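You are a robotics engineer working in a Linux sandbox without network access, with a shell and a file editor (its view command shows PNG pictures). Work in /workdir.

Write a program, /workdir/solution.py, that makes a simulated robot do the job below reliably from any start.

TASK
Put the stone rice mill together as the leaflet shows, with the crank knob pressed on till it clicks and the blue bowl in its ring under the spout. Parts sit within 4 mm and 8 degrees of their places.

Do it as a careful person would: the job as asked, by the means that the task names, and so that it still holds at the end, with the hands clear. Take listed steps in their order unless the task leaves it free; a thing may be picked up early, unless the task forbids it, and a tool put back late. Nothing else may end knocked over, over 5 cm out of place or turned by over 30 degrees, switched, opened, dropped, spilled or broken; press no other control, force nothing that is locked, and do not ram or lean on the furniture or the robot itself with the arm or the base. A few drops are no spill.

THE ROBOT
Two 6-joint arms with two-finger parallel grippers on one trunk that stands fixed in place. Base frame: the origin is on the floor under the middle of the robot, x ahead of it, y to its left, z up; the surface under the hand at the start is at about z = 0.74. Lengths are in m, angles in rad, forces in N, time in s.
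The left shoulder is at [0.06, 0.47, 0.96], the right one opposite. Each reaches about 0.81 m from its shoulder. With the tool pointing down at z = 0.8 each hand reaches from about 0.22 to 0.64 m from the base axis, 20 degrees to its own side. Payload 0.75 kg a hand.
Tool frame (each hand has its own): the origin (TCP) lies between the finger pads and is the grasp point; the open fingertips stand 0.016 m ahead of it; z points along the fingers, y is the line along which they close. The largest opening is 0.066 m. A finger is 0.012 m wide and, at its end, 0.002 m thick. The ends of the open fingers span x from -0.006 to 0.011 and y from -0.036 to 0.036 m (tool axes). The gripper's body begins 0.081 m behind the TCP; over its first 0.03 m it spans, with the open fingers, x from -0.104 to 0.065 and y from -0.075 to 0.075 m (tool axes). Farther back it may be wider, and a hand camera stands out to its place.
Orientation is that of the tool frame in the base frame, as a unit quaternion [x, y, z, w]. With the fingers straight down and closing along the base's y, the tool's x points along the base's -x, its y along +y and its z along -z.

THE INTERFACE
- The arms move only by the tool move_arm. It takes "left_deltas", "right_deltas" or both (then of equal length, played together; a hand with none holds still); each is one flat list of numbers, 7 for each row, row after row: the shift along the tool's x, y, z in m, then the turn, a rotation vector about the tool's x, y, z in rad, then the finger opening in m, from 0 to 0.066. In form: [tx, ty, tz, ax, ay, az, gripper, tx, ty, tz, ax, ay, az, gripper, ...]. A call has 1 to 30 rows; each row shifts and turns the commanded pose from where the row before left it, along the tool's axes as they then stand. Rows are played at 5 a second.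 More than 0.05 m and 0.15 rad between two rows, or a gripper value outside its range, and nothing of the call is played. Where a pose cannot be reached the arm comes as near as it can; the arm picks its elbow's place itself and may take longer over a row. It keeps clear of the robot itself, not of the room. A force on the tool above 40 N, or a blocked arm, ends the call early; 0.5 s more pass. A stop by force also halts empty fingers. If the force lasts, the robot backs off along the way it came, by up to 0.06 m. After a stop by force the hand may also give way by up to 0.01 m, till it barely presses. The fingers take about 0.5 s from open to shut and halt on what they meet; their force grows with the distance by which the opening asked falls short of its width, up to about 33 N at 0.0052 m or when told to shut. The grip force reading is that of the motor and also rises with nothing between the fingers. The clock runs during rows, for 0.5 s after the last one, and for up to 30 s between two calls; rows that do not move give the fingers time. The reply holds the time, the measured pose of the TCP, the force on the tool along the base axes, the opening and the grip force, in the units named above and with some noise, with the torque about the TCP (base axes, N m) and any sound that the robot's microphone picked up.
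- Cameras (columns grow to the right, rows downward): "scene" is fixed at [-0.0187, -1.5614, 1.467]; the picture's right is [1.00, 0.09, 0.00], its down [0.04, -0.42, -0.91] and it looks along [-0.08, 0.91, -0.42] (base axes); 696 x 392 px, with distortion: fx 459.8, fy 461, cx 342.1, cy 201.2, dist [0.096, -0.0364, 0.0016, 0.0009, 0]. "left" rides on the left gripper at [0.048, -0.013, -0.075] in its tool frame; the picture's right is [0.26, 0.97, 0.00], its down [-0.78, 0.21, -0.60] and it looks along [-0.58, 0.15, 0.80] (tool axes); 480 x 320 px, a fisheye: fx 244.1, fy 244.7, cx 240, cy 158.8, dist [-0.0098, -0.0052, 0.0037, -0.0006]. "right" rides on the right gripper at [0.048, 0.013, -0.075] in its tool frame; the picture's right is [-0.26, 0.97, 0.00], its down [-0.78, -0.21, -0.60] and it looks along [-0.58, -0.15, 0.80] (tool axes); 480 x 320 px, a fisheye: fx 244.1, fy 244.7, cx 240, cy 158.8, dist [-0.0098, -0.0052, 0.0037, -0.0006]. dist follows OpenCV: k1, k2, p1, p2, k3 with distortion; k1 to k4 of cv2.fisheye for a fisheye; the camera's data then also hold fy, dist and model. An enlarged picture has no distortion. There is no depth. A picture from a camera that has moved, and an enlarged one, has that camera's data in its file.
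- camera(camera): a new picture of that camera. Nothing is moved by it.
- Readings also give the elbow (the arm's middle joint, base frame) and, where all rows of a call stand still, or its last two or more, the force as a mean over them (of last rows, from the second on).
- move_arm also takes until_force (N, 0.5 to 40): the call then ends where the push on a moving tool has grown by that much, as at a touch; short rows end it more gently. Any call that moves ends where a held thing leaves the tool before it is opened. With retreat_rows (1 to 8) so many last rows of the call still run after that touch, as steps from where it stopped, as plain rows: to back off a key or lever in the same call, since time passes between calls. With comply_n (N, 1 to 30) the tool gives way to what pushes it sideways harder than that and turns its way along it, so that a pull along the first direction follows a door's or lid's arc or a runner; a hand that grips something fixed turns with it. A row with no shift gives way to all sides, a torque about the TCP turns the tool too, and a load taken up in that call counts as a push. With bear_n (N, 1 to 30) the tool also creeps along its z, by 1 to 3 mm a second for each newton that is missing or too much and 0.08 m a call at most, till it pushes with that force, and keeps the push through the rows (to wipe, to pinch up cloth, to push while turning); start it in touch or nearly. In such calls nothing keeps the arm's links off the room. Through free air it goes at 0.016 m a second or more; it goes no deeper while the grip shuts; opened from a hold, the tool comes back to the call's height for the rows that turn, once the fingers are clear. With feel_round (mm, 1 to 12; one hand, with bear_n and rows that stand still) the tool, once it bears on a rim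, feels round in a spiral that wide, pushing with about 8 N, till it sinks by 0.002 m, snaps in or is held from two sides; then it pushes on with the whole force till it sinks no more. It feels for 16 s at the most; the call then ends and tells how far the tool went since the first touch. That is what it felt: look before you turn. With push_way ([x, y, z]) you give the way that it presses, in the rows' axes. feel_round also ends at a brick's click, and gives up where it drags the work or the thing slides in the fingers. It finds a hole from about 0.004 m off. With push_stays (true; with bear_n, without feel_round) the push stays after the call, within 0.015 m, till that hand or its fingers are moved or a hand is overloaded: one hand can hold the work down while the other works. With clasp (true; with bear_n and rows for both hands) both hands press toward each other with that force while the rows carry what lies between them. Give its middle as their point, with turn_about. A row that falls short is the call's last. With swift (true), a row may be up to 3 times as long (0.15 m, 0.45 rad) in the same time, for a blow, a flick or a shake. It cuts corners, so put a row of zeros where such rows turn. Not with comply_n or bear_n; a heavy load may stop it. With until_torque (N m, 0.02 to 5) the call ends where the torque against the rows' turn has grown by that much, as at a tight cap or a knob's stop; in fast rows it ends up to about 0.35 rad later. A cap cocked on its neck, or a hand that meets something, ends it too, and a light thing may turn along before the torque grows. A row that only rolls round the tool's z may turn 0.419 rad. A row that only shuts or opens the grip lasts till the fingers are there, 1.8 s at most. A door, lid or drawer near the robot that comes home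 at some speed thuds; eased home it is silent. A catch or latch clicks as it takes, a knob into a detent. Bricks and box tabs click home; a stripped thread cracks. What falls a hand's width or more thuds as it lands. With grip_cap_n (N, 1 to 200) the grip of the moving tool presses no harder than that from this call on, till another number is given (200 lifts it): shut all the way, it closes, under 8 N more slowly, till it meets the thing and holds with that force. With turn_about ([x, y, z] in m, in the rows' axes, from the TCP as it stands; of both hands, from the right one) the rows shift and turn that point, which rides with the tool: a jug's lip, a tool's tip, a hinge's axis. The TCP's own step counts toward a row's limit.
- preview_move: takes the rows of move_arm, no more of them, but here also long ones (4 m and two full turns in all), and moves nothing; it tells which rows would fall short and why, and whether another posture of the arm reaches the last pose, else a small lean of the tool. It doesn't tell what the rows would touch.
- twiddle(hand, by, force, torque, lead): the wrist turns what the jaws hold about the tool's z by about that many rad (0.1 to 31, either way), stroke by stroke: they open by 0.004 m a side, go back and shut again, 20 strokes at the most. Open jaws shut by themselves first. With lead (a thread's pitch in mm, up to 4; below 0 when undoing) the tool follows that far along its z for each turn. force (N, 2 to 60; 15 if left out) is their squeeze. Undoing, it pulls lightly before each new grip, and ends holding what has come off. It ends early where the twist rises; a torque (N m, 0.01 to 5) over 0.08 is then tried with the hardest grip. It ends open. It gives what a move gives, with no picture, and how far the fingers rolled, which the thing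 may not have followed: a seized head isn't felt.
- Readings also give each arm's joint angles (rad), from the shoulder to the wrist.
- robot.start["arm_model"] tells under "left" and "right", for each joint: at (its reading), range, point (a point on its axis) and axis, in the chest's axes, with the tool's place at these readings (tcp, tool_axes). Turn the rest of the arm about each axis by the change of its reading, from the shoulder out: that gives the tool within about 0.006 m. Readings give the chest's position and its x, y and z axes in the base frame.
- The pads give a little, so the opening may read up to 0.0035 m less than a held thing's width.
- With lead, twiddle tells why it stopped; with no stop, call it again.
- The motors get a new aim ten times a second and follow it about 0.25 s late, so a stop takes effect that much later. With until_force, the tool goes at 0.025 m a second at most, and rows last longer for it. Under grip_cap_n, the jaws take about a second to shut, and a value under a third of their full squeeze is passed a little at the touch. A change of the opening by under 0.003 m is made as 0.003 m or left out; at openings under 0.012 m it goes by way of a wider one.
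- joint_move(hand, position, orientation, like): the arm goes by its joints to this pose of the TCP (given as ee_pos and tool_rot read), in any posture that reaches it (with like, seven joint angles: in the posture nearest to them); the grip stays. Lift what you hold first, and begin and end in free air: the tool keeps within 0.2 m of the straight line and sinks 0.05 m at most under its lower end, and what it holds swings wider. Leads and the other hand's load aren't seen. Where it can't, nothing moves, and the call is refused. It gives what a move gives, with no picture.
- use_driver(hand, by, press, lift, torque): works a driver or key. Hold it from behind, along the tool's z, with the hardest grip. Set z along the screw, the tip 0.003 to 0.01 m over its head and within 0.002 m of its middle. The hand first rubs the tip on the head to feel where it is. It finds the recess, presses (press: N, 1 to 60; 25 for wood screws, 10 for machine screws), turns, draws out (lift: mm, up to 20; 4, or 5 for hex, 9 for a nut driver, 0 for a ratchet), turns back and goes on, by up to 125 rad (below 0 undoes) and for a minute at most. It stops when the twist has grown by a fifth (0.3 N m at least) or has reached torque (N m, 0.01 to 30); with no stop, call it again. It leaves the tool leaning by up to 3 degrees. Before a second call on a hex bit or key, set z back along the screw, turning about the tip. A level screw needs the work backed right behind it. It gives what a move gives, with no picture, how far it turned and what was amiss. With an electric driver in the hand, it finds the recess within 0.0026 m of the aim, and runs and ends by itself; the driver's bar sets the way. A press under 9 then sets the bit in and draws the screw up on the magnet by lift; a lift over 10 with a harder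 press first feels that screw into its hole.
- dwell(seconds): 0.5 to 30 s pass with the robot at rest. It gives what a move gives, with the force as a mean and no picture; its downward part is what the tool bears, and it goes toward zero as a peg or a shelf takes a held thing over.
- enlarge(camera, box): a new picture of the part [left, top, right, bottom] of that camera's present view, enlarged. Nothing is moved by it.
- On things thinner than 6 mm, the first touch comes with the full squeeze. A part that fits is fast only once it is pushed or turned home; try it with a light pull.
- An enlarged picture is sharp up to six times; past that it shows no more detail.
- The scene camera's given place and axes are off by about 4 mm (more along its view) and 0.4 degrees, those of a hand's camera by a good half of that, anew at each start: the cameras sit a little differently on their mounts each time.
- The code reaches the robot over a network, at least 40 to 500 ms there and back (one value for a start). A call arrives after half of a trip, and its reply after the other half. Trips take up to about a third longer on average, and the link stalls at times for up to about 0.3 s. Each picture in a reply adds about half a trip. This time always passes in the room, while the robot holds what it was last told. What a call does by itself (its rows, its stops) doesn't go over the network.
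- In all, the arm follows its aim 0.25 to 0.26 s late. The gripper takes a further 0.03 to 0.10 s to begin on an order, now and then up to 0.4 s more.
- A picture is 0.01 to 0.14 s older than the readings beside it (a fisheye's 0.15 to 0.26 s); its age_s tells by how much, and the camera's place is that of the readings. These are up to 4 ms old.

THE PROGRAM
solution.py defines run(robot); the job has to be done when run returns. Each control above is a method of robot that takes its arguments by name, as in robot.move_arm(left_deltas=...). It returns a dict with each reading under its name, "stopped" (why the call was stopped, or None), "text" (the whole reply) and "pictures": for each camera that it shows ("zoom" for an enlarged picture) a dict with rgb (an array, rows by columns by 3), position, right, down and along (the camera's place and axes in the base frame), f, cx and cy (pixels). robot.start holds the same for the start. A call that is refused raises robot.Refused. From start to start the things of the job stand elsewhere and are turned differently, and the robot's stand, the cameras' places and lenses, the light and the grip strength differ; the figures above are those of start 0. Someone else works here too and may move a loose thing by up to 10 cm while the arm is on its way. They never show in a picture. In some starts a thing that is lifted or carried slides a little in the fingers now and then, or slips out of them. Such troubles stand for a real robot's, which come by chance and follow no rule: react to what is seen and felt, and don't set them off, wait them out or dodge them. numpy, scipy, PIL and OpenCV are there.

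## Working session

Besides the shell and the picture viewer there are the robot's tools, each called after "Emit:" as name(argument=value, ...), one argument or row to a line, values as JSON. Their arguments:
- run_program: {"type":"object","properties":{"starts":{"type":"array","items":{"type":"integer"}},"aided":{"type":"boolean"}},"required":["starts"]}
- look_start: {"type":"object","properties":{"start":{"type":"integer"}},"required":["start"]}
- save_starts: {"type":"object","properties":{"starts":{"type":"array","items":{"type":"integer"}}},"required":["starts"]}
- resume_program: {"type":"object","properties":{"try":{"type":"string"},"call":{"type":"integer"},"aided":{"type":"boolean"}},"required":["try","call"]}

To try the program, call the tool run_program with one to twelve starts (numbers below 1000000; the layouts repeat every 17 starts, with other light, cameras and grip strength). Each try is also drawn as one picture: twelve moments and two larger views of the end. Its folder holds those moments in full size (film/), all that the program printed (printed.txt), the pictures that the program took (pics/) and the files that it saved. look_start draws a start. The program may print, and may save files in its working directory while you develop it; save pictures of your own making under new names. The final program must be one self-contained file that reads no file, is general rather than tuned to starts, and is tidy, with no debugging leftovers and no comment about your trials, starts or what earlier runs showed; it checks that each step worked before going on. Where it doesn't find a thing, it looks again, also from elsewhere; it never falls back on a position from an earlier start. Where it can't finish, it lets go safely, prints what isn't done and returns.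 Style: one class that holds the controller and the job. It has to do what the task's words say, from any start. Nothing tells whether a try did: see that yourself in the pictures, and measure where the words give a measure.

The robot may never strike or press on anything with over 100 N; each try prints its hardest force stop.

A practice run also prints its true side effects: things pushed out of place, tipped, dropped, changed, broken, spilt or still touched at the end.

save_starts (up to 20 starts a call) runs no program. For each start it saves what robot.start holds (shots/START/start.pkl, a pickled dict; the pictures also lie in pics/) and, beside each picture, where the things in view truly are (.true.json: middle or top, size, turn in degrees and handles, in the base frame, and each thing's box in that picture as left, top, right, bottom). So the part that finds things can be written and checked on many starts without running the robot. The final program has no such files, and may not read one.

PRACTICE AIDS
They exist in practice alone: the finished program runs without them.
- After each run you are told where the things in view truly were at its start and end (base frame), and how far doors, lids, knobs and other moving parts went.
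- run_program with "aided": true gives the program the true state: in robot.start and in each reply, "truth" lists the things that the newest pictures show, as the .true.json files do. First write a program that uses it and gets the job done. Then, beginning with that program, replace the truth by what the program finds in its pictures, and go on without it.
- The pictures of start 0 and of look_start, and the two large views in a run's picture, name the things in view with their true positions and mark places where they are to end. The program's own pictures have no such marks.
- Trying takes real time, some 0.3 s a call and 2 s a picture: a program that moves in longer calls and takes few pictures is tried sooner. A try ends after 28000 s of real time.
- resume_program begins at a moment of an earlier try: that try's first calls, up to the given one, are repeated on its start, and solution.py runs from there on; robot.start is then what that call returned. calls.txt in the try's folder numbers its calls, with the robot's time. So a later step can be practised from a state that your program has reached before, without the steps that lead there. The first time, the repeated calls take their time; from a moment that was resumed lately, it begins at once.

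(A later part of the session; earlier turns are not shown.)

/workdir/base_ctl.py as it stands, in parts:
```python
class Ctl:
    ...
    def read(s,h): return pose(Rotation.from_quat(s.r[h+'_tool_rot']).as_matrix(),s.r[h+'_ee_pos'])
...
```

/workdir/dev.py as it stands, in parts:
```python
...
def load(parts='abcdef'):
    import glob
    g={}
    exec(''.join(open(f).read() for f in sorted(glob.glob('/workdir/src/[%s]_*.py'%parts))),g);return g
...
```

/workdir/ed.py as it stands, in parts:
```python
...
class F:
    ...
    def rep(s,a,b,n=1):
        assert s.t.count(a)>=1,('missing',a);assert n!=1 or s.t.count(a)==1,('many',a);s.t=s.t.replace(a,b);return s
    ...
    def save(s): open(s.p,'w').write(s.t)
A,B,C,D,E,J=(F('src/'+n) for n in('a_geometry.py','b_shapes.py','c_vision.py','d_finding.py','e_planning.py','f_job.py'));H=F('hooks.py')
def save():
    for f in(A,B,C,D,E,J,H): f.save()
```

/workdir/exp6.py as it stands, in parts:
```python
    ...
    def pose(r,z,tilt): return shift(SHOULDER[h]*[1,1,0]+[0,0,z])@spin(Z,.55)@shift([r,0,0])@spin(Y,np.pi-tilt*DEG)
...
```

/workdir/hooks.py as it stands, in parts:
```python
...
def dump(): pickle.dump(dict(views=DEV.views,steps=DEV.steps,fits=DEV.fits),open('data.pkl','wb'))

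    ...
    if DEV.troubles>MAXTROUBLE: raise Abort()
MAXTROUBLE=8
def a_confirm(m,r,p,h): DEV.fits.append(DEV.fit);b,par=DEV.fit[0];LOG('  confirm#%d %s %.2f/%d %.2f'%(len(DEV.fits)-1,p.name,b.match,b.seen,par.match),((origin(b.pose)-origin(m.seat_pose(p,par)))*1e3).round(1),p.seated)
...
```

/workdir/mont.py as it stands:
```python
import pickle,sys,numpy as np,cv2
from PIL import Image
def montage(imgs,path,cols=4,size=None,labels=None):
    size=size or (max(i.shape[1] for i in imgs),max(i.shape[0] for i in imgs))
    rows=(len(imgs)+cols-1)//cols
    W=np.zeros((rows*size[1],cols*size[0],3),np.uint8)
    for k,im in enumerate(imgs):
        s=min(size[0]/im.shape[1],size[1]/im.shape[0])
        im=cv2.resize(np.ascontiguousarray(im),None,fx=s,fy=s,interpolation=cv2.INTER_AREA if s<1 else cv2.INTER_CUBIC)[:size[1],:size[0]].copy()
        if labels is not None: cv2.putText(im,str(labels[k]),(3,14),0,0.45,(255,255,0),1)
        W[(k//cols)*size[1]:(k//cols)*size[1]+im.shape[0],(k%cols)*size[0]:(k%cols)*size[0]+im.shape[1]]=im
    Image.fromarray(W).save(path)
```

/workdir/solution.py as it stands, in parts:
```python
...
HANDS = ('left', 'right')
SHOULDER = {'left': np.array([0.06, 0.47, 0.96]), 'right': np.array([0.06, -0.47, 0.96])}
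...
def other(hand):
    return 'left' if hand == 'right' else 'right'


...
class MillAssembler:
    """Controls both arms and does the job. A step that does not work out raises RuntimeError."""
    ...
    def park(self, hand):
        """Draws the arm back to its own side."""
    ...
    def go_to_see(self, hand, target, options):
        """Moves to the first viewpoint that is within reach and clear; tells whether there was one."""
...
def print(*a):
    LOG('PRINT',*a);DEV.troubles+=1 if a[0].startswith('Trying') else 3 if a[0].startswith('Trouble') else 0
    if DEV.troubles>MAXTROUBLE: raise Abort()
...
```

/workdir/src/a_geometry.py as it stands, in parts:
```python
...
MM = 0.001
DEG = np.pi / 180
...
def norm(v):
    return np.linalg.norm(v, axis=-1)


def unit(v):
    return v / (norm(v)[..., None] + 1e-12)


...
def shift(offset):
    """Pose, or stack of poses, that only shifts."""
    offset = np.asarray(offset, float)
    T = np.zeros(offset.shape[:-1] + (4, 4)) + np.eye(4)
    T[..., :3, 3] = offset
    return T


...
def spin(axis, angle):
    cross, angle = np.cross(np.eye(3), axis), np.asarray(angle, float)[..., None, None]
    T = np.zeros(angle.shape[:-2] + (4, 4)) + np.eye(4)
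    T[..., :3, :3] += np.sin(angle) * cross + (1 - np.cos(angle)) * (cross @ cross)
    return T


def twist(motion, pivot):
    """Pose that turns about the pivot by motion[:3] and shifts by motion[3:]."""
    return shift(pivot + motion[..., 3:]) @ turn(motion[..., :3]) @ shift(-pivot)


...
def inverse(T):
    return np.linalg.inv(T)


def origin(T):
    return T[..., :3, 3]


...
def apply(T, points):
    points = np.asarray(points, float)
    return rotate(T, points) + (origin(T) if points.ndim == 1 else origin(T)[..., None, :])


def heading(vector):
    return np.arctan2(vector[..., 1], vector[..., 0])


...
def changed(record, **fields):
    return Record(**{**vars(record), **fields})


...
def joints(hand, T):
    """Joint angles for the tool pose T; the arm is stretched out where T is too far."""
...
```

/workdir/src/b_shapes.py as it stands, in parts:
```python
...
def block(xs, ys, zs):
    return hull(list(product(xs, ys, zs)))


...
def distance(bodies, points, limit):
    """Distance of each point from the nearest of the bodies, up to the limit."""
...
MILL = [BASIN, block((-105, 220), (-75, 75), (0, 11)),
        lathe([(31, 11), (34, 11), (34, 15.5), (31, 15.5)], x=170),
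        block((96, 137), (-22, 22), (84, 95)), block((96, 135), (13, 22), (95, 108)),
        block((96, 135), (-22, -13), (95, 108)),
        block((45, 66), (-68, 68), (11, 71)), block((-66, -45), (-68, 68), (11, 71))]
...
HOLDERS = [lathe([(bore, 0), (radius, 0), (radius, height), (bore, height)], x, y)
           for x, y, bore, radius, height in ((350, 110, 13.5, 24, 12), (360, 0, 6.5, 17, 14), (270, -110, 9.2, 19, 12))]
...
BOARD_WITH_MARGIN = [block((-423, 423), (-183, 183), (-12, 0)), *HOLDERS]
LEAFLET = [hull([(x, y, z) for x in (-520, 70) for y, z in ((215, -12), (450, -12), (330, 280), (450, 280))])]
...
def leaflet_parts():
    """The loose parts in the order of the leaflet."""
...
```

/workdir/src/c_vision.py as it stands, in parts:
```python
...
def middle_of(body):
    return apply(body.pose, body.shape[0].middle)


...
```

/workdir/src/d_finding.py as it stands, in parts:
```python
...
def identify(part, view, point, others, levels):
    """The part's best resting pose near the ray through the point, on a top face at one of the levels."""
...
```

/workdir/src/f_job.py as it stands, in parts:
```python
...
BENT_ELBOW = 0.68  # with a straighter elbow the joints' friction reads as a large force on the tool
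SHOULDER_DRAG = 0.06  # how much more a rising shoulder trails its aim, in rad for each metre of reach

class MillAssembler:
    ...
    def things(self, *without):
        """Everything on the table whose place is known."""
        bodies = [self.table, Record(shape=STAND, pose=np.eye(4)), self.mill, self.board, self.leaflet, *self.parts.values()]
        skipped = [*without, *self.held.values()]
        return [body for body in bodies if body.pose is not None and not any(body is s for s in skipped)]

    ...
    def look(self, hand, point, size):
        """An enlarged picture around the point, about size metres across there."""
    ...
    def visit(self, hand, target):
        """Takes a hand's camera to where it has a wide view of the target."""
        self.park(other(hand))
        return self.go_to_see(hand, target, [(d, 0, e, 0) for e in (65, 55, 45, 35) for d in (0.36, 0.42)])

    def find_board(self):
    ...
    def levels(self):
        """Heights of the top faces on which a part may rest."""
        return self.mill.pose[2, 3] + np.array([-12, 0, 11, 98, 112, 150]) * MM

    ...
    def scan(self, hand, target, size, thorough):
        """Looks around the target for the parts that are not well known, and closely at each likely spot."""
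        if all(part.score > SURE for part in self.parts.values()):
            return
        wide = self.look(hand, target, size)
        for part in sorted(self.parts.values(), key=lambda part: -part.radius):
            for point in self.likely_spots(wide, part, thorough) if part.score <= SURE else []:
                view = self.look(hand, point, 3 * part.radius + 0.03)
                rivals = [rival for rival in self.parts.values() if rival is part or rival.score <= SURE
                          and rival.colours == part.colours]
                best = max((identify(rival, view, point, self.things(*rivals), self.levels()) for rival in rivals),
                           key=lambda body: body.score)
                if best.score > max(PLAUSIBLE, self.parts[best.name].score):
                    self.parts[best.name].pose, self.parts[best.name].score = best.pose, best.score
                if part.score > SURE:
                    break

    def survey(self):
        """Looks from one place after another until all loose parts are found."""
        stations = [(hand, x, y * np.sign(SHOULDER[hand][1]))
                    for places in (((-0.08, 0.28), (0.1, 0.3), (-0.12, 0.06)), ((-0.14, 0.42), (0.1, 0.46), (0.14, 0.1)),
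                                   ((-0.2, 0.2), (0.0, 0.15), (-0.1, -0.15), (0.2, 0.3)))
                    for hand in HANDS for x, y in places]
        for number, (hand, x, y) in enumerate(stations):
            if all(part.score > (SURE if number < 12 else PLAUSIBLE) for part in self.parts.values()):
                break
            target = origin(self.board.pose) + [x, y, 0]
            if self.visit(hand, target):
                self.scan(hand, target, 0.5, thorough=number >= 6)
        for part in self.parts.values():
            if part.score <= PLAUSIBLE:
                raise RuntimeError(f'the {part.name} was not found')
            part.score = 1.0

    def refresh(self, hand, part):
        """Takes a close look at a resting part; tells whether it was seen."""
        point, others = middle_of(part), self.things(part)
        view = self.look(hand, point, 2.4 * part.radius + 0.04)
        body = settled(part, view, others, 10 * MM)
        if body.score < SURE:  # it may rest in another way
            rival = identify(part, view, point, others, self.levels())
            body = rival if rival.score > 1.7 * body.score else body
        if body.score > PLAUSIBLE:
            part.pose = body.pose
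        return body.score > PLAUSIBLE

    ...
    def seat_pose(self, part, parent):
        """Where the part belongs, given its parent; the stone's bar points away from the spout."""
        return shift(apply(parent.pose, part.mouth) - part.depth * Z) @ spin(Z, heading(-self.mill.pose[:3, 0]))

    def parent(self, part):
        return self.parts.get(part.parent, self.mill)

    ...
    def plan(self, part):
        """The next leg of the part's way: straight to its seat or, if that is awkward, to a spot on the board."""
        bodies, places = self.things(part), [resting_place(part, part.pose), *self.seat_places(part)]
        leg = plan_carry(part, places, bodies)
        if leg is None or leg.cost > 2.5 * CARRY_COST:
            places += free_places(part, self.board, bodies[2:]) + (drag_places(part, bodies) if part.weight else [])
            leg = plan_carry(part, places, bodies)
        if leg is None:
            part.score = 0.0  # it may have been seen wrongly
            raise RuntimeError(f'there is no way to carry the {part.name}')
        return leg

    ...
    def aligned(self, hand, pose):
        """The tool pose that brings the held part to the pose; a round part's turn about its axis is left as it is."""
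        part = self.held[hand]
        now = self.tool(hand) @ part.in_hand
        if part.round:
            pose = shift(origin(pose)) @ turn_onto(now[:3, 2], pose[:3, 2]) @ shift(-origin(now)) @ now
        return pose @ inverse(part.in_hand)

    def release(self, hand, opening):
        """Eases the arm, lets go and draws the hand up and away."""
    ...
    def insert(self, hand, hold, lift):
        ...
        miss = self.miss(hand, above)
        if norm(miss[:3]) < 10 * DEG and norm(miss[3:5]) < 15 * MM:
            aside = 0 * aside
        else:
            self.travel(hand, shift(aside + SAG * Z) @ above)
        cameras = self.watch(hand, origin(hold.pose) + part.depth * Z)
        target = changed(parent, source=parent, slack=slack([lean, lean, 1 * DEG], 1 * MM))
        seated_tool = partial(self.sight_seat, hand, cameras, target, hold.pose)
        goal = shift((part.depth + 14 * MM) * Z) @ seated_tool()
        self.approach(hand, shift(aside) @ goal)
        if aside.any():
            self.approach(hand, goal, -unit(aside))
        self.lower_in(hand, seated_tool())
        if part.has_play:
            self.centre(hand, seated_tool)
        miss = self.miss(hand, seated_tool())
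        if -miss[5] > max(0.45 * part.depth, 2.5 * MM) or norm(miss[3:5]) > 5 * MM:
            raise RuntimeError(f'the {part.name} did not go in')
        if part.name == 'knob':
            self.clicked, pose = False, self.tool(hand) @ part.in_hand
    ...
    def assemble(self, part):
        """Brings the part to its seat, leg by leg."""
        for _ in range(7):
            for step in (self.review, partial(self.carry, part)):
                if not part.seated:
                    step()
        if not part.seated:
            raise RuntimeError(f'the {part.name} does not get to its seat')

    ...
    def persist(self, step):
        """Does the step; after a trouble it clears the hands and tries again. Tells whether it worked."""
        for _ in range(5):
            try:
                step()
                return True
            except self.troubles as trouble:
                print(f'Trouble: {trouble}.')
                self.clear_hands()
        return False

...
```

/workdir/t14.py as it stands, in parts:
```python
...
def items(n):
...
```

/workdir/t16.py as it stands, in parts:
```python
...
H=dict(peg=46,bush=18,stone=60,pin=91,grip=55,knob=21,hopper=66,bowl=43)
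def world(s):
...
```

View /tmp/a.png

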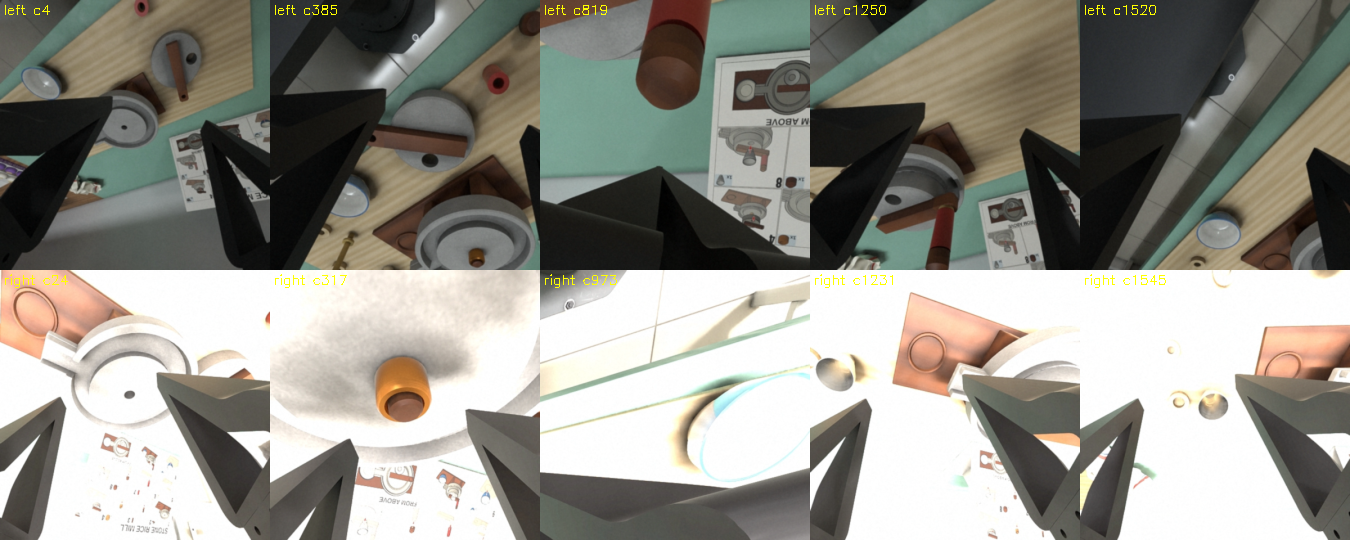

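```bash
cd /workdir && export OMP_NUM_THREADS=1 && cp src_c12a/*.py src/ && cat > exp14.py <<'E'

def run(robot):
    m=MillAssembler(robot);out=[]
    def note(tag,p): out.append('%s %.0f/%.0f'%(tag,np.median(p['rgb']),p['rgb'].mean()));cv2.imwrite('e%02d.png'%len(out),p['rgb'][...,::-1])
    for h in HANDS: note('start '+h,robot.start['pictures'][h])
    for h in HANDS[::-1]:
        m.park(other(h))
        t=np.array([.5,.25*np.sign(SHOULDER[h][1]),.76]);m.go_to_see(h,t,[(d,0,e,0) for e in (65,55,45) for d in (.36,.42)])
        note('zoom',robot.enlarge(camera=h,box=[140,60,340,260])['pictures']['zoom'])
        note('full',robot.camera(camera=h)['pictures'][h])
        note('zoom',robot.enlarge(camera=h,box=[140,60,340,260])['pictures']['zoom'])
        robot.dwell(seconds=3)
        note('full',robot.camera(camera=h)['pictures'][h])
        note('zoom',robot.enlarge(camera=h,box=[140,60,340,260])['pictures']['zoom'])
    print(' | '.join(out))
E
cat src/*.py exp14.py > solution.py; ls runs/054_start241/pics | head -5
```

```text
000_left.json
000_left.png
000_right.json
000_right.png
000_scene.json
```

Emit:
run_program(
  starts=[241,224],
)

```text
start 241: the program ran to its end; ended at 21 s after 18 calls; force stops 0; side effects: none; picture: runs/055_start241/film.png
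truly, at the start (base frame, m): mill base middle [0.534, -0.09, 0.808], turned -92.0 degrees; pivot peg middle [0.491, -0.275, 0.775], turned -26.0 degrees; bronze bush middle [0.401, -0.402, 0.761], turned -110.0 degrees; top stone middle [0.499, 0.164, 0.782], turned -11.0 degrees; crank pin middle [0.429, -0.295, 0.797], turned -77.0 degrees; crank grip middle [0.351, 0.154, 0.779], turned 26.0 degrees; rice hopper middle [0.578, -0.344, 0.785], turned -124.0 degrees; small blue bowl middle [0.342, -0.172, 0.773], turned -121.0 degrees; crank knob middle [0.332, 0.227, 0.762], turned -29.0 degrees; mill board middle [0.495, -0.061, 0.753], turned -92.0 degrees
truly, at the end (base frame, m): mill base middle [0.534, -0.09, 0.808], turned -92.0 degrees; bronze bush middle [0.401, -0.402, 0.761], turned -110.0 degrees; top stone middle [0.499, 0.164, 0.782], turned -11.0 degrees; crank pin middle [0.429, -0.295, 0.797], turned -77.0 degrees; crank grip middle [0.351, 0.154, 0.779], turned 26.0 degrees; rice hopper middle [0.578, -0.344, 0.785], turned -124.0 degrees; small blue bowl middle [0.342, -0.172, 0.773], turned -121.0 degrees; crank knob middle [0.332, 0.227, 0.762], turned -29.0 degrees
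start left 109/94 | start right 253/197 | zoom 254/218 | full 253/200 | zoom 254/222 | full 253/201 | zoom 254/218 | zoom 114/109 | full 94/82 | zoom 120/115 | full 101/89 | zoom 106/102

start 224: the program ran to its end; ended at 22 s after 18 calls; force stops 0; side effects: none; picture: runs/055_start224/film.png
truly, at the start (base frame, m): mill base middle [0.534, -0.09, 0.808], turned -92.0 degrees; pivot peg middle [0.491, -0.275, 0.775], turned -26.0 degrees; bronze bush middle [0.401, -0.402, 0.761], turned -110.0 degrees; top stone middle [0.499, 0.164, 0.782], turned -11.0 degrees; crank pin middle [0.429, -0.295, 0.797], turned -77.0 degrees; crank grip middle [0.351, 0.154, 0.779], turned 26.0 degrees; rice hopper middle [0.578, -0.344, 0.785], turned -124.0 degrees; small blue bowl middle [0.342, -0.172, 0.773], turned -121.0 degrees; crank knob middle [0.332, 0.227, 0.762], turned -29.0 degrees; mill board middle [0.495, -0.061, 0.753], turned -92.0 degrees
truly, at the end (base frame, m): mill base middle [0.534, -0.09, 0.808], turned -92.0 degrees; pivot peg middle [0.491, -0.275, 0.775], turned -26.0 degrees; bronze bush middle [0.401, -0.402, 0.761], turned -110.0 degrees; top stone middle [0.499, 0.164, 0.782], turned -11.0 degrees; crank pin middle [0.429, -0.295, 0.797], turned -77.0 degrees; crank grip middle [0.351, 0.154, 0.779], turned 26.0 degrees; rice hopper middle [0.578, -0.344, 0.785], turned -124.0 degrees; small blue bowl middle [0.342, -0.172, 0.773], turned -121.0 degrees; crank knob middle [0.332, 0.227, 0.762], turned -29.0 degrees
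start left 90/82 | start right 113/100 | zoom 127/113 | full 126/106 | zoom 125/111 | full 110/93 | zoom 120/107 | zoom 99/96 | full 94/86 | zoom 102/99 | full 89/82 | zoom 96/93
```

Emit:
save_starts(
  starts=[5000,5001,5002,5003,5004,5005,5006,5007,5008,5009,5010,5011,5012,5013,5014,5015,5016,5017,5018,5019],
)

```text
shots/5000: start.pkl, pics/000_scene.true.json, pics/000_right.true.json, pics/000_left.true.json
shots/5001: start.pkl, pics/000_scene.true.json, pics/000_right.true.json, pics/000_left.true.json
shots/5002: start.pkl, pics/000_scene.true.json, pics/000_right.true.json, pics/000_left.true.json
shots/5003: start.pkl, pics/000_scene.true.json, pics/000_right.true.json, pics/000_left.true.json
shots/5004: start.pkl, pics/000_scene.true.json, pics/000_right.true.json, pics/000_left.true.json
shots/5005: start.pkl, pics/000_scene.true.json, pics/000_right.true.json, pics/000_left.true.json
shots/5006: start.pkl, pics/000_scene.true.json, pics/000_right.true.json, pics/000_left.true.json
shots/5007: start.pkl, pics/000_scene.true.json, pics/000_right.true.json, pics/000_left.true.json
shots/5008: start.pkl, pics/000_scene.true.json, pics/000_right.true.json, pics/000_left.true.json
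shots/5009: start.pkl, pics/000_scene.true.json, pics/000_right.true.json, pics/000_left.true.json
shots/5010: start.pkl, pics/000_scene.true.json, pics/000_right.true.json, pics/000_left.true.json
shots/5011: start.pkl, pics/000_scene.true.json, pics/000_right.true.json, pics/000_left.true.json
shots/5012: start.pkl, pics/000_scene.true.json, pics/000_right.true.json, pics/000_left.true.json
shots/5013: start.pkl, pics/000_scene.true.json, pics/000_right.true.json, pics/000_left.true.json
shots/5014: start.pkl, pics/000_scene.true.json, pics/000_right.true.json, pics/000_left.true.json
shots/5015: start.pkl, pics/000_scene.true.json, pics/000_right.true.json, pics/000_left.true.json
shots/5016: start.pkl, pics/000_scene.true.json, pics/000_right.true.json, pics/000_left.true.json
shots/5017: start.pkl, pics/000_scene.true.json, pics/000_right.true.json, pics/000_left.true.json
shots/5018: start.pkl, pics/000_scene.true.json, pics/000_right.true.json, pics/000_left.true.json
shots/5019: start.pkl, pics/000_scene.true.json, pics/000_right.true.json, pics/000_left.true.json
```

```bash
cd /workdir && cat > t63.py <<'E'
import glob,cv2,numpy as np,sys
R={}
for f in glob.glob('runs/*/pics/000_right.png')+glob.glob('shots/*/pics/000_right.png'):
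    s=int(f.split('/')[1].split('start')[-1])
    if s not in R: R[s]=[np.percentile(cv2.imread(f.replace('right',h)),q) for h in('left','right') for q in (50,90)]
A=np.array(list(R.values()));print(len(R),'starts');print(np.percentile(A,[0,2,10,50,90,98,100],axis=0))
for s,a in sorted(R.items()):
    if max(a[0],a[2])>150 or min(a[1],a[3])<85: print(s,s%17,a)
E
python3 t63.py
```

```text
148 starts
[[ 78.   123.    70.   111.  ]
 [ 84.94 134.76  90.   137.34]
 [ 89.   143.    98.7  152.  ]
 [101.   162.5  112.   169.5 ]
 [118.   189.   134.   195.3 ]
 [127.24 205.12 152.24 222.24]
 [138.   211.   253.   255.  ]]
158 5 [np.float64(131.0), np.float64(198.0), np.float64(156.0), np.float64(222.0)]
185 15 [np.float64(104.0), np.float64(187.0), np.float64(160.0), np.float64(226.0)]
241 3 [np.float64(109.0), np.float64(165.0), np.float64(253.0), np.float64(255.0)]
5019 4 [np.float64(138.0), np.float64(208.0), np.float64(152.0), np.float64(222.0)]
```

Emit:
save_starts(
  starts=[5020,5021,5022,5023,5024,5025,5026,5027,5028,5029,5030,5031,5032,5033,5034,5035,5036,5037,5038,5039],
)

```text
shots/5020: start.pkl, pics/000_scene.true.json, pics/000_right.true.json, pics/000_left.true.json
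shots/5021: start.pkl, pics/000_scene.true.json, pics/000_right.true.json, pics/000_left.true.json
shots/5022: start.pkl, pics/000_scene.true.json, pics/000_right.true.json, pics/000_left.true.json
shots/5023: start.pkl, pics/000_scene.true.json, pics/000_right.true.json, pics/000_left.true.json
shots/5024: start.pkl, pics/000_scene.true.json, pics/000_right.true.json, pics/000_left.true.json
shots/5025: start.pkl, pics/000_scene.true.json, pics/000_right.true.json, pics/000_left.true.json
shots/5026: start.pkl, pics/000_scene.true.json, pics/000_right.true.json, pics/000_left.true.json
shots/5027: start.pkl, pics/000_scene.true.json, pics/000_right.true.json, pics/000_left.true.json
shots/5028: start.pkl, pics/000_scene.true.json, pics/000_right.true.json, pics/000_left.true.json
shots/5029: start.pkl, pics/000_scene.true.json, pics/000_right.true.json, pics/000_left.true.json
shots/5030: start.pkl, pics/000_scene.true.json, pics/000_right.true.json, pics/000_left.true.json
shots/5031: start.pkl, pics/000_scene.true.json, pics/000_right.true.json, pics/000_left.true.json
shots/5032: start.pkl, pics/000_scene.true.json, pics/000_right.true.json, pics/000_left.true.json
shots/5033: start.pkl, pics/000_scene.true.json, pics/000_right.true.json, pics/000_left.true.json
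shots/5034: start.pkl, pics/000_scene.true.json, pics/000_right.true.json, pics/000_left.true.json
shots/5035: start.pkl, pics/000_scene.true.json, pics/000_right.true.json, pics/000_left.true.json
shots/5036: start.pkl, pics/000_scene.true.json, pics/000_right.true.json, pics/000_left.true.json
shots/5037: start.pkl, pics/000_scene.true.json, pics/000_right.true.json, pics/000_left.true.json
shots/5038: start.pkl, pics/000_scene.true.json, pics/000_right.true.json, pics/000_left.true.json
shots/5039: start.pkl, pics/000_scene.true.json, pics/000_right.true.json, pics/000_left.true.json
```

Emit:
save_starts(
  starts=[5040,5041,5042,5043,5044,5045,5046,5047,5048,5049,5050,5051,5052,5053,5054,5055,5056,5057,5058,5059],
)

```text
shots/5040: start.pkl, pics/000_scene.true.json, pics/000_right.true.json, pics/000_left.true.json
shots/5041: start.pkl, pics/000_scene.true.json, pics/000_right.true.json, pics/000_left.true.json
shots/5042: start.pkl, pics/000_scene.true.json, pics/000_right.true.json, pics/000_left.true.json
shots/5043: start.pkl, pics/000_scene.true.json, pics/000_right.true.json, pics/000_left.true.json
shots/5044: start.pkl, pics/000_scene.true.json, pics/000_right.true.json, pics/000_left.true.json
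shots/5045: start.pkl, pics/000_scene.true.json, pics/000_right.true.json, pics/000_left.true.json
shots/5046: start.pkl, pics/000_scene.true.json, pics/000_right.true.json, pics/000_left.true.json
shots/5047: start.pkl, pics/000_scene.true.json, pics/000_right.true.json, pics/000_left.true.json
shots/5048: start.pkl, pics/000_scene.true.json, pics/000_right.true.json, pics/000_left.true.json
shots/5049: start.pkl, pics/000_scene.true.json, pics/000_right.true.json, pics/000_left.true.json
shots/5050: start.pkl, pics/000_scene.true.json, pics/000_right.true.json, pics/000_left.true.json
shots/5051: start.pkl, pics/000_scene.true.json, pics/000_right.true.json, pics/000_left.true.json
shots/5052: start.pkl, pics/000_scene.true.json, pics/000_right.true.json, pics/000_left.true.json
shots/5053: start.pkl, pics/000_scene.true.json, pics/000_right.true.json, pics/000_left.true.json
shots/5054: start.pkl, pics/000_scene.true.json, pics/000_right.true.json, pics/000_left.true.json
shots/5055: start.pkl, pics/000_scene.true.json, pics/000_right.true.json, pics/000_left.true.json
shots/5056: start.pkl, pics/000_scene.true.json, pics/000_right.true.json, pics/000_left.true.json
shots/5057: start.pkl, pics/000_scene.true.json, pics/000_right.true.json, pics/000_left.true.json
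shots/5058: start.pkl, pics/000_scene.true.json, pics/000_right.true.json, pics/000_left.true.json
shots/5059: start.pkl, pics/000_scene.true.json, pics/000_right.true.json, pics/000_left.true.json
```

Emit:
save_starts(
  starts=[5060,5061,5062,5063,5064,5065,5066,5067,5068,5069,5070,5071,5072,5073,5074,5075,5076,5077,5078,5079],
)

```text
shots/5060: start.pkl, pics/000_scene.true.json, pics/000_right.true.json, pics/000_left.true.json
shots/5061: start.pkl, pics/000_scene.true.json, pics/000_right.true.json, pics/000_left.true.json
shots/5062: start.pkl, pics/000_scene.true.json, pics/000_right.true.json, pics/000_left.true.json
shots/5063: start.pkl, pics/000_scene.true.json, pics/000_right.true.json, pics/000_left.true.json
shots/5064: start.pkl, pics/000_scene.true.json, pics/000_right.true.json, pics/000_left.true.json
shots/5065: start.pkl, pics/000_scene.true.json, pics/000_right.true.json, pics/000_left.true.json
shots/5066: start.pkl, pics/000_scene.true.json, pics/000_right.true.json, pics/000_left.true.json
shots/5067: start.pkl, pics/000_scene.true.json, pics/000_right.true.json, pics/000_left.true.json
shots/5068: start.pkl, pics/000_scene.true.json, pics/000_right.true.json, pics/000_left.true.json
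shots/5069: start.pkl, pics/000_scene.true.json, pics/000_right.true.json, pics/000_left.true.json
shots/5070: start.pkl, pics/000_scene.true.json, pics/000_right.true.json, pics/000_left.true.json
shots/5071: start.pkl, pics/000_scene.true.json, pics/000_right.true.json, pics/000_left.true.json
shots/5072: start.pkl, pics/000_scene.true.json, pics/000_right.true.json, pics/000_left.true.json
shots/5073: start.pkl, pics/000_scene.true.json, pics/000_right.true.json, pics/000_left.true.json
shots/5074: start.pkl, pics/000_scene.true.json, pics/000_right.true.json, pics/000_left.true.json
shots/5075: start.pkl, pics/000_scene.true.json, pics/000_right.true.json, pics/000_left.true.json
shots/5076: start.pkl, pics/000_scene.true.json, pics/000_right.true.json, pics/000_left.true.json
shots/5077: start.pkl, pics/000_scene.true.json, pics/000_right.true.json, pics/000_left.true.json
shots/5078: start.pkl, pics/000_scene.true.json, pics/000_right.true.json, pics/000_left.true.json
shots/5079: start.pkl, pics/000_scene.true.json, pics/000_right.true.json, pics/000_left.true.json
```

Emit:
save_starts(
  starts=[5080,5081,5082,5083,5084,5085,5086,5087,5088,5089,5090,5091,5092,5093,5094,5095,5096,5097,5098,5099],
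)

```text
shots/5080: start.pkl, pics/000_scene.true.json, pics/000_right.true.json, pics/000_left.true.json
shots/5081: start.pkl, pics/000_scene.true.json, pics/000_right.true.json, pics/000_left.true.json
shots/5082: start.pkl, pics/000_scene.true.json, pics/000_right.true.json, pics/000_left.true.json
shots/5083: start.pkl, pics/000_scene.true.json, pics/000_right.true.json, pics/000_left.true.json
shots/5084: start.pkl, pics/000_scene.true.json, pics/000_right.true.json, pics/000_left.true.json
shots/5085: start.pkl, pics/000_scene.true.json, pics/000_right.true.json, pics/000_left.true.json
shots/5086: start.pkl, pics/000_scene.true.json, pics/000_right.true.json, pics/000_left.true.json
shots/5087: start.pkl, pics/000_scene.true.json, pics/000_right.true.json, pics/000_left.true.json
shots/5088: start.pkl, pics/000_scene.true.json, pics/000_right.true.json, pics/000_left.true.json
shots/5089: start.pkl, pics/000_scene.true.json, pics/000_right.true.json, pics/000_left.true.json
shots/5090: start.pkl, pics/000_scene.true.json, pics/000_right.true.json, pics/000_left.true.json
shots/5091: start.pkl, pics/000_scene.true.json, pics/000_right.true.json, pics/000_left.true.json
shots/5092: start.pkl, pics/000_scene.true.json, pics/000_right.true.json, pics/000_left.true.json
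shots/5093: start.pkl, pics/000_scene.true.json, pics/000_right.true.json, pics/000_left.true.json
shots/5094: start.pkl, pics/000_scene.true.json, pics/000_right.true.json, pics/000_left.true.json
shots/5095: start.pkl, pics/000_scene.true.json, pics/000_right.true.json, pics/000_left.true.json
shots/5096: start.pkl, pics/000_scene.true.json, pics/000_right.true.json, pics/000_left.true.json
shots/5097: start.pkl, pics/000_scene.true.json, pics/000_right.true.json, pics/000_left.true.json
shots/5098: start.pkl, pics/000_scene.true.json, pics/000_right.true.json, pics/000_left.true.json
shots/5099: start.pkl, pics/000_scene.true.json, pics/000_right.true.json, pics/000_left.true.json
```

```bash
cd /workdir && python3 t63.py | sed 's/np.float64//g'; python3 -c "
from mont import montage
import cv2
fs=['runs/055_start241/pics/000_right.png','runs/055_start224/pics/000_right.png','runs/055_start241/pics/000_scene.png','runs/055_start224/pics/000_scene.png']
montage([cv2.imread(f)[...,::-1] for f in fs],'/tmp/a.png',4,(330,220),['241','224','241','224'])"
```

```text
228 starts
[[ 75.   118.    70.   111.  ]
 [ 83.54 131.54  93.54 140.08]
 [ 89.   142.   100.   152.  ]
 [102.   163.5  114.   171.  ]
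 [122.   189.3  134.   199.2 ]
 [136.92 214.68 158.92 227.84]
 [150.   225.   253.   255.  ]]
158 5 [(131.0), (198.0), (156.0), (222.0)]
185 15 [(104.0), (187.0), (160.0), (226.0)]
241 3 [(109.0), (165.0), (253.0), (255.0)]
5019 4 [(138.0), (208.0), (152.0), (222.0)]
5054 5 [(102.0), (160.0), (165.0), (225.0)]
5074 8 [(93.0), (139.0), (167.0), (236.0)]
5087 4 [(149.0), (225.0), (158.0), (230.0)]
5092 9 [(104.0), (172.0), (168.0), (236.0)]
5096 13 [(122.0), (180.0), (152.0), (221.0)]
```

View /tmp/a.png

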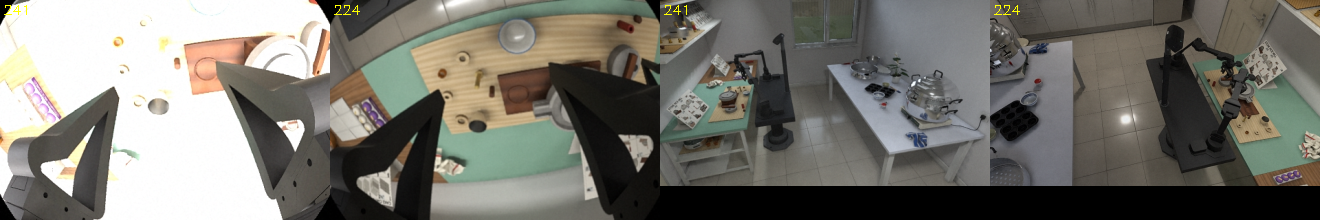

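```bash
cd /workdir && export OMP_NUM_THREADS=1 && cat > e1.py <<'E'
from ed import *
J.rep('''        return self.go_to_see(hand, target, [(d, 0, e, 0) for e in (65, 55, 45, 35) for d in (0.36, 0.42)])
''','''        return self.go_to_see(hand, target, [(d, 0, e, 0) for distances in ((0.36, 0.42), (0.5, 0.58))
                                             for e in (65, 55, 45, 35) for d in distances])
''')
J.rep("((-0.2, 0.2), (0.0, 0.15), (-0.1, -0.15), (0.2, 0.3)))","((-0.2, 0.2), (0.0, 0.15), (-0.1, -0.15), (0.2, 0.3), (0.05, -0.3)))")
J.rep('''                best = max((identify(rival, view, point, self.things(*rivals), self.levels()) for rival in rivals),
                           key=lambda body: body.score)
''','''                others = self.things(*rivals, self.leaflet if thorough else None)
                best = max((identify(rival, view, point, others, self.levels()) for rival in rivals),
                           key=lambda body: body.score)
''')
J.rep('''        point, others = middle_of(part), self.things(part)
        view = self.look(hand, point, 2.4''','''        point, others = middle_of(part), self.things(part, self.leaflet)
        view = self.look(hand, point, 2.4''')
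J.rep('''        if leg is None:
            part.score = 0.0  # it may''','''        if leg is None and distance([self.leaflet], apply(part.pose, part.skin), 0.05).min() < 0.04:
            self.leaflet.pose = self.leaflet.pose @ shift(0.03 * Y)  # the leaflet does not stand where the part lies
            return self.plan(part)
        if leg is None:
            part.score = 0.0  # it may''')
J.rep('''        return pose @ inverse(part.in_hand)

    def release''','''        poses = pose[None] @ inverse(part.in_hand)
        if part.has_play:  # it may come down a little aslant, where that spares a stretched arm
            axis = unit(np.cross(Z, SHOULDER[hand] - origin(pose)))
            poses = twist(np.outer(np.arange(0, 4.6, 0.5) * DEG, np.r_[axis, 0, 0, 0]), origin(pose)) @ poses
        return poses[np.minimum(joints(hand, poses)[:, 2], BENT_ELBOW - 0.08).argmax()]

    def release''')
J.rep('''        goal = shift((part.depth + 14 * MM) * Z) @ seated_tool()
''','''        goal = shift((part.depth + 14 * MM) * Z) @ seated_tool()
        if joints(hand, goal)[2] < STRAIGHT_ELBOW and not part.weight:
            raise RuntimeError(f'the seat is out of reach, the way that the {part.name} is held')
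''')
J.rep('''SHOULDER_DRAG =''','''STRAIGHT_ELBOW = 0.42  # the arm reaches no farther
SHOULDER_DRAG =''')
J.rep('''        for _ in range(5):
            try:
                step()''','''        for _ in range(7):
            try:
                step()''')
H.rep("MAXTROUBLE=8","MAXTROUBLE=17")
save()
E
python3 e1.py; cat t16.py; sed -n 143,157p src/a_geometry.py; grep -l -E 'topple|moved' t*.py
```

```text
from dev import *
import time
G=load('abcde');globals().update(G)
NAMES={'peg':'pivot peg','bush':'bronze bush','stone':'top stone','pin':'crank pin','grip':'crank grip','knob':'crank knob','hopper':'rice hopper','bowl':'small blue bowl'}
H=dict(peg=46,bush=18,stone=60,pin=91,grip=55,knob=21,hopper=66,bowl=43)
def world(s):
    tr=truth(s);m=tr['mill base'];mill=Record(shape=MILL,pose=shift([*m['centre'][:2],0.752])@spin(Z,m['yaw']*DEG)@shift([-0.0575,0,0]))
    b=tr['mill board'];board=Record(shape=BOARD,pose=shift([*b['centre'][:2],.752])@spin(Z,b['yaw']*DEG))
    parts={p.name:p for p in leaflet_parts()}
    for n,p in parts.items():
        t=tr[NAMES[n]];tilt=t['tilt'] if t['tilt']>5 else 0;rest=min(p.rests,key=lambda r:abs(np.arccos(r[2,2])/DEG-tilt))
        c=np.array(t['centre']);c[2]=.752 if supported(c*[1,1,0]+.752*Z,[board]) else .74
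        if n=='hopper' and tilt: t=dict(t,yaw=-90)
        p.pose=shift(c)@spin(Z,(t['yaw']-90*(tilt>0))*DEG)@rest@shift([-0.0175*(n=='stone'),0,0])
    return mill,board,parts
if __name__=='__main__':
  for s in map(int,sys.argv[1:]):
    mill,board,parts=world(s);table=Record(shape=[block((150,1000),(-1000,1000),(-40,0))],pose=shift(.74*Z));txt=''
    for n,p in parts.items():
        par=mill if p.parent=='mill' else parts[p.parent];seat=shift(apply(par.pose,p.mouth)-p.depth*Z)@spin(Z,heading(-mill.pose[:3,0]))
        yaws=wrap(np.arange(0,360,15 if p.round else 5)*DEG)
        goal=Record(poses=seat@spin(Z,yaws),costs=0*yaws if p.round else 0.6*abs(yaws)+0.8*(yaws!=0),lift=p.depth+.03,seat=True,floor=0.0)
        txt+='\n  %-6s'%n
        for leg in range(4):
            bodies=[mill,board,Record(shape=LEAFLET,pose=board.pose)]+[q for q in parts.values() if q is not p];t=time.time()
            pl=plan_carry(p,[resting_place(p,p.pose),goal],[table]+bodies)
            if pl is None or pl.cost>2*CARRY_COST+1: pl=plan_carry(p,[resting_place(p,p.pose),*free_places(p,board,bodies),goal],[table]+bodies)
            if pl is None: txt+=' NONE';break
            h=pl.hold;g=inverse(h.pose)@h.tool;d=best_hold(h.hand,p,pl.place,g,[table]+bodies)
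            f=lambda T:'%.0f°%s j4 %.1f'%(np.arccos(-T[2,2])/DEG,'^' if T[2,0]>.02 else '',joints(h.hand,T)[3])
            txt+=' | %s %.1f [%s o%.0f]>[%s %s] %.0fs'%(h.hand[0],pl.cost,f(h.tool),h.opening/MM,f(d.tool),('yaw%.0f'%(heading((inverse(seat)@d.pose)[:3,0])/DEG) if n=='stone' else '') if pl.place.seat else '%s t%.0f'%(origin(d.pose)[:2],np.arccos(d.pose[2,2])/DEG),time.time()-t)
            p.pose=d.pose
            if pl.place.seat: break
        p.pose=seat
    print(s,txt,flush=True)


def joints(hand, T):
    """Joint angles for the tool pose T; the arm is stretched out where T is too far."""
    wrist = origin(T) - HAND_LENGTH * T[..., :3, 2] - SHOULDER[hand]
    upper, crook = norm(UPPER_ARM), np.arctan2(UPPER_ARM[0], UPPER_ARM[2])
    bend = np.arccos(np.clip((norm(wrist) ** 2 - upper ** 2 - FOREARM ** 2) / (2 * upper * FOREARM), -1, 1))
    waist = heading(wrist)
    lean = (np.arctan2(norm(wrist[..., :2]), wrist[..., 2])
            - np.arctan2(FOREARM * np.sin(bend), upper + FOREARM * np.cos(bend)))
    M = spin(Y, -lean - bend) @ spin(Z, -waist) @ T
    return np.stack([waist, lean - crook, bend + crook, heading(M[..., :3, 2]),
                     np.arccos(np.clip(M[..., 2, 2], -1, 1)), np.arctan2(M[..., 2, 1], -M[..., 2, 0])], -1)
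```

```bash
cd /workdir && export OMP_NUM_THREADS=1 && cat > t64.py <<'E'
from dev import *
import time,t16
G=load('abcdef');globals().update(G)
def make(s):
    mill,board,parts=t16.world(s);m=MillAssembler.__new__(MillAssembler)
    m.table=Record(shape=[block((150,1000),(-1000,1000),(-40,0))],pose=shift(.74*Z));m.mill=Record(shape=MILL,pose=mill.pose,round=False,seated=True)
    m.board=Record(shape=BOARD_WITH_MARGIN,pose=board.pose);m.leaflet=Record(shape=LEAFLET,pose=board.pose);m.parts={p.name:p for p in leaflet_parts()};m.held={h:None for h in HANDS}
    for n,p in m.parts.items(): p.pose=parts[n].pose;p.score=1
    return m
def moved(m,p,rng,topple):
    home=p.pose
    for _ in range(200):
        a=rng.uniform(0,2*np.pi);c=middle_of(p)+rng.uniform(.04,.1)*np.array([np.cos(a),np.sin(a),0])
        b=apply(inverse(m.board.pose),c);c[2]=.752 if (abs(b[:2])<[.42,.18]).all() else .74
        if topple: pose=shift(c)@spin(Z,rng.uniform(0,2*np.pi))@p.rests[1]
        else: pose=shift([0,0,c[2]-apply(home,p.skin)[:,2].min()])@shift((c-middle_of(p))*[1,1,0])@home
        pts=apply(pose,p.skin)
        if c[0]>.25 and distance([m.board],pts+2*MM*Z,.01).min()>.5*MM and distance([x for x in m.things(p,m.table,m.board,m.leaflet)]+[changed(m.board,shape=HOLDERS)],pts,.02).min()>.012: return pose
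if __name__=='__main__':
  N=int(sys.argv[1]);names=sys.argv[2].split(',')
  for s in map(int,sys.argv[3:]):
    m=make(s);rng=np.random.default_rng(s)
    for n,p in m.parts.items():
        home=p.pose
        for k in range(N if n in names else 0):
            topple=n in('peg','pin','grip','hopper') and k%3!=0
            p.pose=home;pose=moved(m,p,rng,topple)
            if pose is None: continue
            p.pose=pose;m.leaflet.pose=m.board.pose;t=time.time()
            try: leg=m.plan(p);r='ok %.1f'%leg.cost
            except RuntimeError: r='NONE'
            print(s,n,k,'topple' if abs(pose[2,2])<.7 else 'stand',r,(middle_of(p)*1e3).round(),(apply(inverse(m.board.pose),middle_of(p))[:2]*1e3).round(),round(heading(pose[:3,2])/DEG),'%.0fs'%(time.time()-t),flush=True)
            if r=='NONE': pickle.dump(pose,open('/tmp/none_%d_%s_%d.pkl'%(s,n,k),'wb'))
        p.pose=m.seat_pose(p,m.parent(p));p.seated=True
E
(python3 t64.py 6 peg,pin,grip,hopper,knob,bush,bowl 0 2 4 6 8 10 12 14 16 > /tmp/cov_a.txt 2>&1 &) ; (python3 t64.py 6 peg,pin,grip,hopper,knob,bush,bowl 1 3 5 7 9 11 13 15 > /tmp/cov_b.txt 2>&1 &) ; sleep 420; cat /tmp/cov_[ab].txt | wc -l; grep -h -E 'NONE|Error' /tmp/cov_[ab].txt
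```

```text
553
2 hopper 1 topple NONE [ 729. -138.  773.] [216. 178.] 159 2s
2 hopper 2 topple NONE [ 673. -107.  773.] [185. 122.] 103 1s
2 hopper 3 stand NONE [ 780. -233.  773.] [311. 229.] 0 1s
2 hopper 5 topple NONE [ 774. -191.  761.] [269. 223.] 31 1s
4 hopper 1 topple NONE [ 726. -201.  761.] [299. 279.] 7 1s
4 hopper 4 topple NONE [ 742. -220.  761.] [318. 295.] -91 1s
4 hopper 5 topple NONE [ 714. -186.  761.] [284. 267.] 93 1s
6 peg 1 topple NONE [329.  61. 760.] [  16. -163.] 19 10s
6 peg 2 topple NONE [373.  71. 760.] [   7. -119.] -8 9s
6 peg 5 topple NONE [381.  68. 760.] [  10. -111.] 158 8s
6 hopper 0 stand NONE [ 758. -128.  773.] [212. 262.] 0 1s
6 hopper 1 topple NONE [ 674. -104.  773.] [188. 179.] 166 1s
6 hopper 2 topple NONE [ 745. -131.  761.] [215. 249.] -12 1s
6 hopper 3 stand NONE [731. -94. 773.] [178. 236.] 0 1s
6 hopper 4 topple NONE [ 747. -134.  761.] [218. 251.] 62 1s
6 hopper 5 topple NONE [ 765. -186.  761.] [271. 268.] -46 1s
8 peg 4 topple NONE [ 573. -559.  748.] [437.  72.] -16 4s
8 pin 2 topple NONE [ 347. -329.  762.] [ 207. -154.] -175 3s
8 pin 5 topple NONE [ 305. -444.  750.] [ 322. -196.] 91 2s
10 hopper 1 topple NONE [ 727. -444.  761.] [372. 276.] 66 1s
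10 hopper 5 topple NONE [ 720. -389.  761.] [317. 269.] 98 1s
12 pin 4 topple NONE [ 371. -307.  762.] [ 228. -133.] 44 2s
12 pin 5 topple NONE [ 308. -414.  750.] [ 335. -196.] -89 3s
12 hopper 1 topple NONE [ 721. -331.  761.] [252. 217.] 85 1s
12 hopper 5 topple NONE [ 716. -301.  761.] [222. 212.] 88 1s
7 hopper 2 topple NONE [ 748. -257.  761.] [282. 215.] -68 1s
9 hopper 5 topple NONE [ 718. -144.  761.] [329. 228.] 177 2s
```

```bash
cd /workdir && export OMP_NUM_THREADS=1 && cat > t65.py <<'E'
import glob,re,numpy as np
np.set_printoptions(suppress=True,precision=0)
n=0;seen=set()
for f in sorted(glob.glob('runs/03[6-9]_*/log.txt')+glob.glob('runs/04*/log.txt')+glob.glob('runs/05[14]_*/log.txt')):
    T=open(f).read();s=int(f.split('start')[1].split('/')[0])
    if 'calibrated' not in T or s in seen: continue
    n+=1;last={};touched=set();seen.add(s)
    for line in T.split('\n'):
        m=re.match(r'   (\w+) 1.00 \[(.*?)\] t(\d+) y(-?\d+)',line)
        if line.startswith('PLAN'): cur=line.split()[1]
        if 'fingers' in line and ' 0.0 ->' in line: touched.add(cur)
        if m:
            p=np.array(m[2].split(),float)
            if m[1] in last and m[1] not in touched and np.linalg.norm(p-last[m[1]][0])>15:
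                d=p-last[m[1]][0];print(f[5:-8],'L%d'%(s%17),m[1],last[m[1]][0],'->',p,'d=%.0f'%np.linalg.norm(d[:2]),'dir %.0f'%np.degrees(np.arctan2(d[1],d[0])),'t',last[m[1]][1],m[3],'cur',cur)
            last[m[1]]=(p,m[3])
print(n)
E
python3 t65.py; cat /tmp/cov_[ab].txt | awk '{k=$2" "$4; n[k]++; if($5=="NONE") f[k]++} END{for(k in n) print k,n[k],f[k]+0}' | sort
```

```text
038_start111 L9 peg [ 393. -271.  748.] -> [ 361. -333.  749.] d=70 dir -118 t 90 90 cur peg
038_start115 L13 peg [ 388. -422.  748.] -> [ 371. -513.  749.] d=93 dir -101 t 90 90 cur peg
038_start120 L1 bush [ 457. -377.  761.] -> [ 475. -317.  762.] d=63 dir 73 t 0 0 cur bush
038_start126 L7 bush [ 606. -400.  750.] -> [ 593. -379.  762.] d=26 dir 121 t 0 0 cur peg
042_start136 L0 bowl [ 304. -101.  773.] -> [ 352. -159.  773.] d=75 dir -50 t 0 0 cur bowl
042_start139 L3 bush [ 406. -402.  762.] -> [ 479. -368.  762.] d=81 dir 25 t 0 0 cur bush
042_start142 L6 bowl [340.   5. 772.] -> [404. -40. 773.] d=79 dir -35 t 0 0 cur bowl
044_start164 L11 bush [ 488. -479.  759.] -> [ 539. -454.  759.] d=57 dir 26 t 0 0 cur bush
044_start164 L11 bowl [ 480. -604.  759.] -> [ 471. -576.  769.] d=29 dir 107 t 0 0 cur bush
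045_start180 L10 knob [286. 227. 763.] -> [306. 162. 762.] d=68 dir -72 t 0 0 cur knob
045_start185 L15 bush [350. -57. 760.] -> [ 336. -118.  760.] d=63 dir -103 t 0 0 cur bush
046_start190 L3 bush [ 408. -402.  762.] -> [ 468. -378.  762.] d=65 dir 22 t 0 0 cur bush
047_start216 L12 knob [439. 241. 762.] -> [412. 309. 763.] d=73 dir 111 t 0 0 cur knob
051_start232 L11 bush [ 487. -481.  758.] -> [ 550. -427.  758.] d=83 dir 41 t 0 0 cur bush
054_start241 L3 hopper [ 522. -246.  785.] -> [265.  98. 762.] d=429 dir 127 t 0 72 cur hopper
054_start241 L3 hopper [265.  98. 762.] -> [ 241. -158.  762.] d=258 dir -95 t 72 73 cur hopper
054_start242 L4 knob [310. 110. 763.] -> [373.  66. 763.] d=78 dir -35 t 0 0 cur knob
054_start249 L11 hopper [ 656. -278.  771.] -> [ 710. -220.  758.] d=79 dir 47 t 0 73 cur hopper
054_start250 L12 bush [ 396. -114.  761.] -> [ 397. -183.  761.] d=68 dir -89 t 0 0 cur bush
93
bowl stand 78 0
bush stand 84 0
bush topple 6 0
grip stand 28 0
grip topple 56 0
hopper stand 24 5
hopper topple 58 21
knob stand 84 0
peg stand 20 0
peg topple 70 4
pin stand 30 0
pin topple 59 4
```

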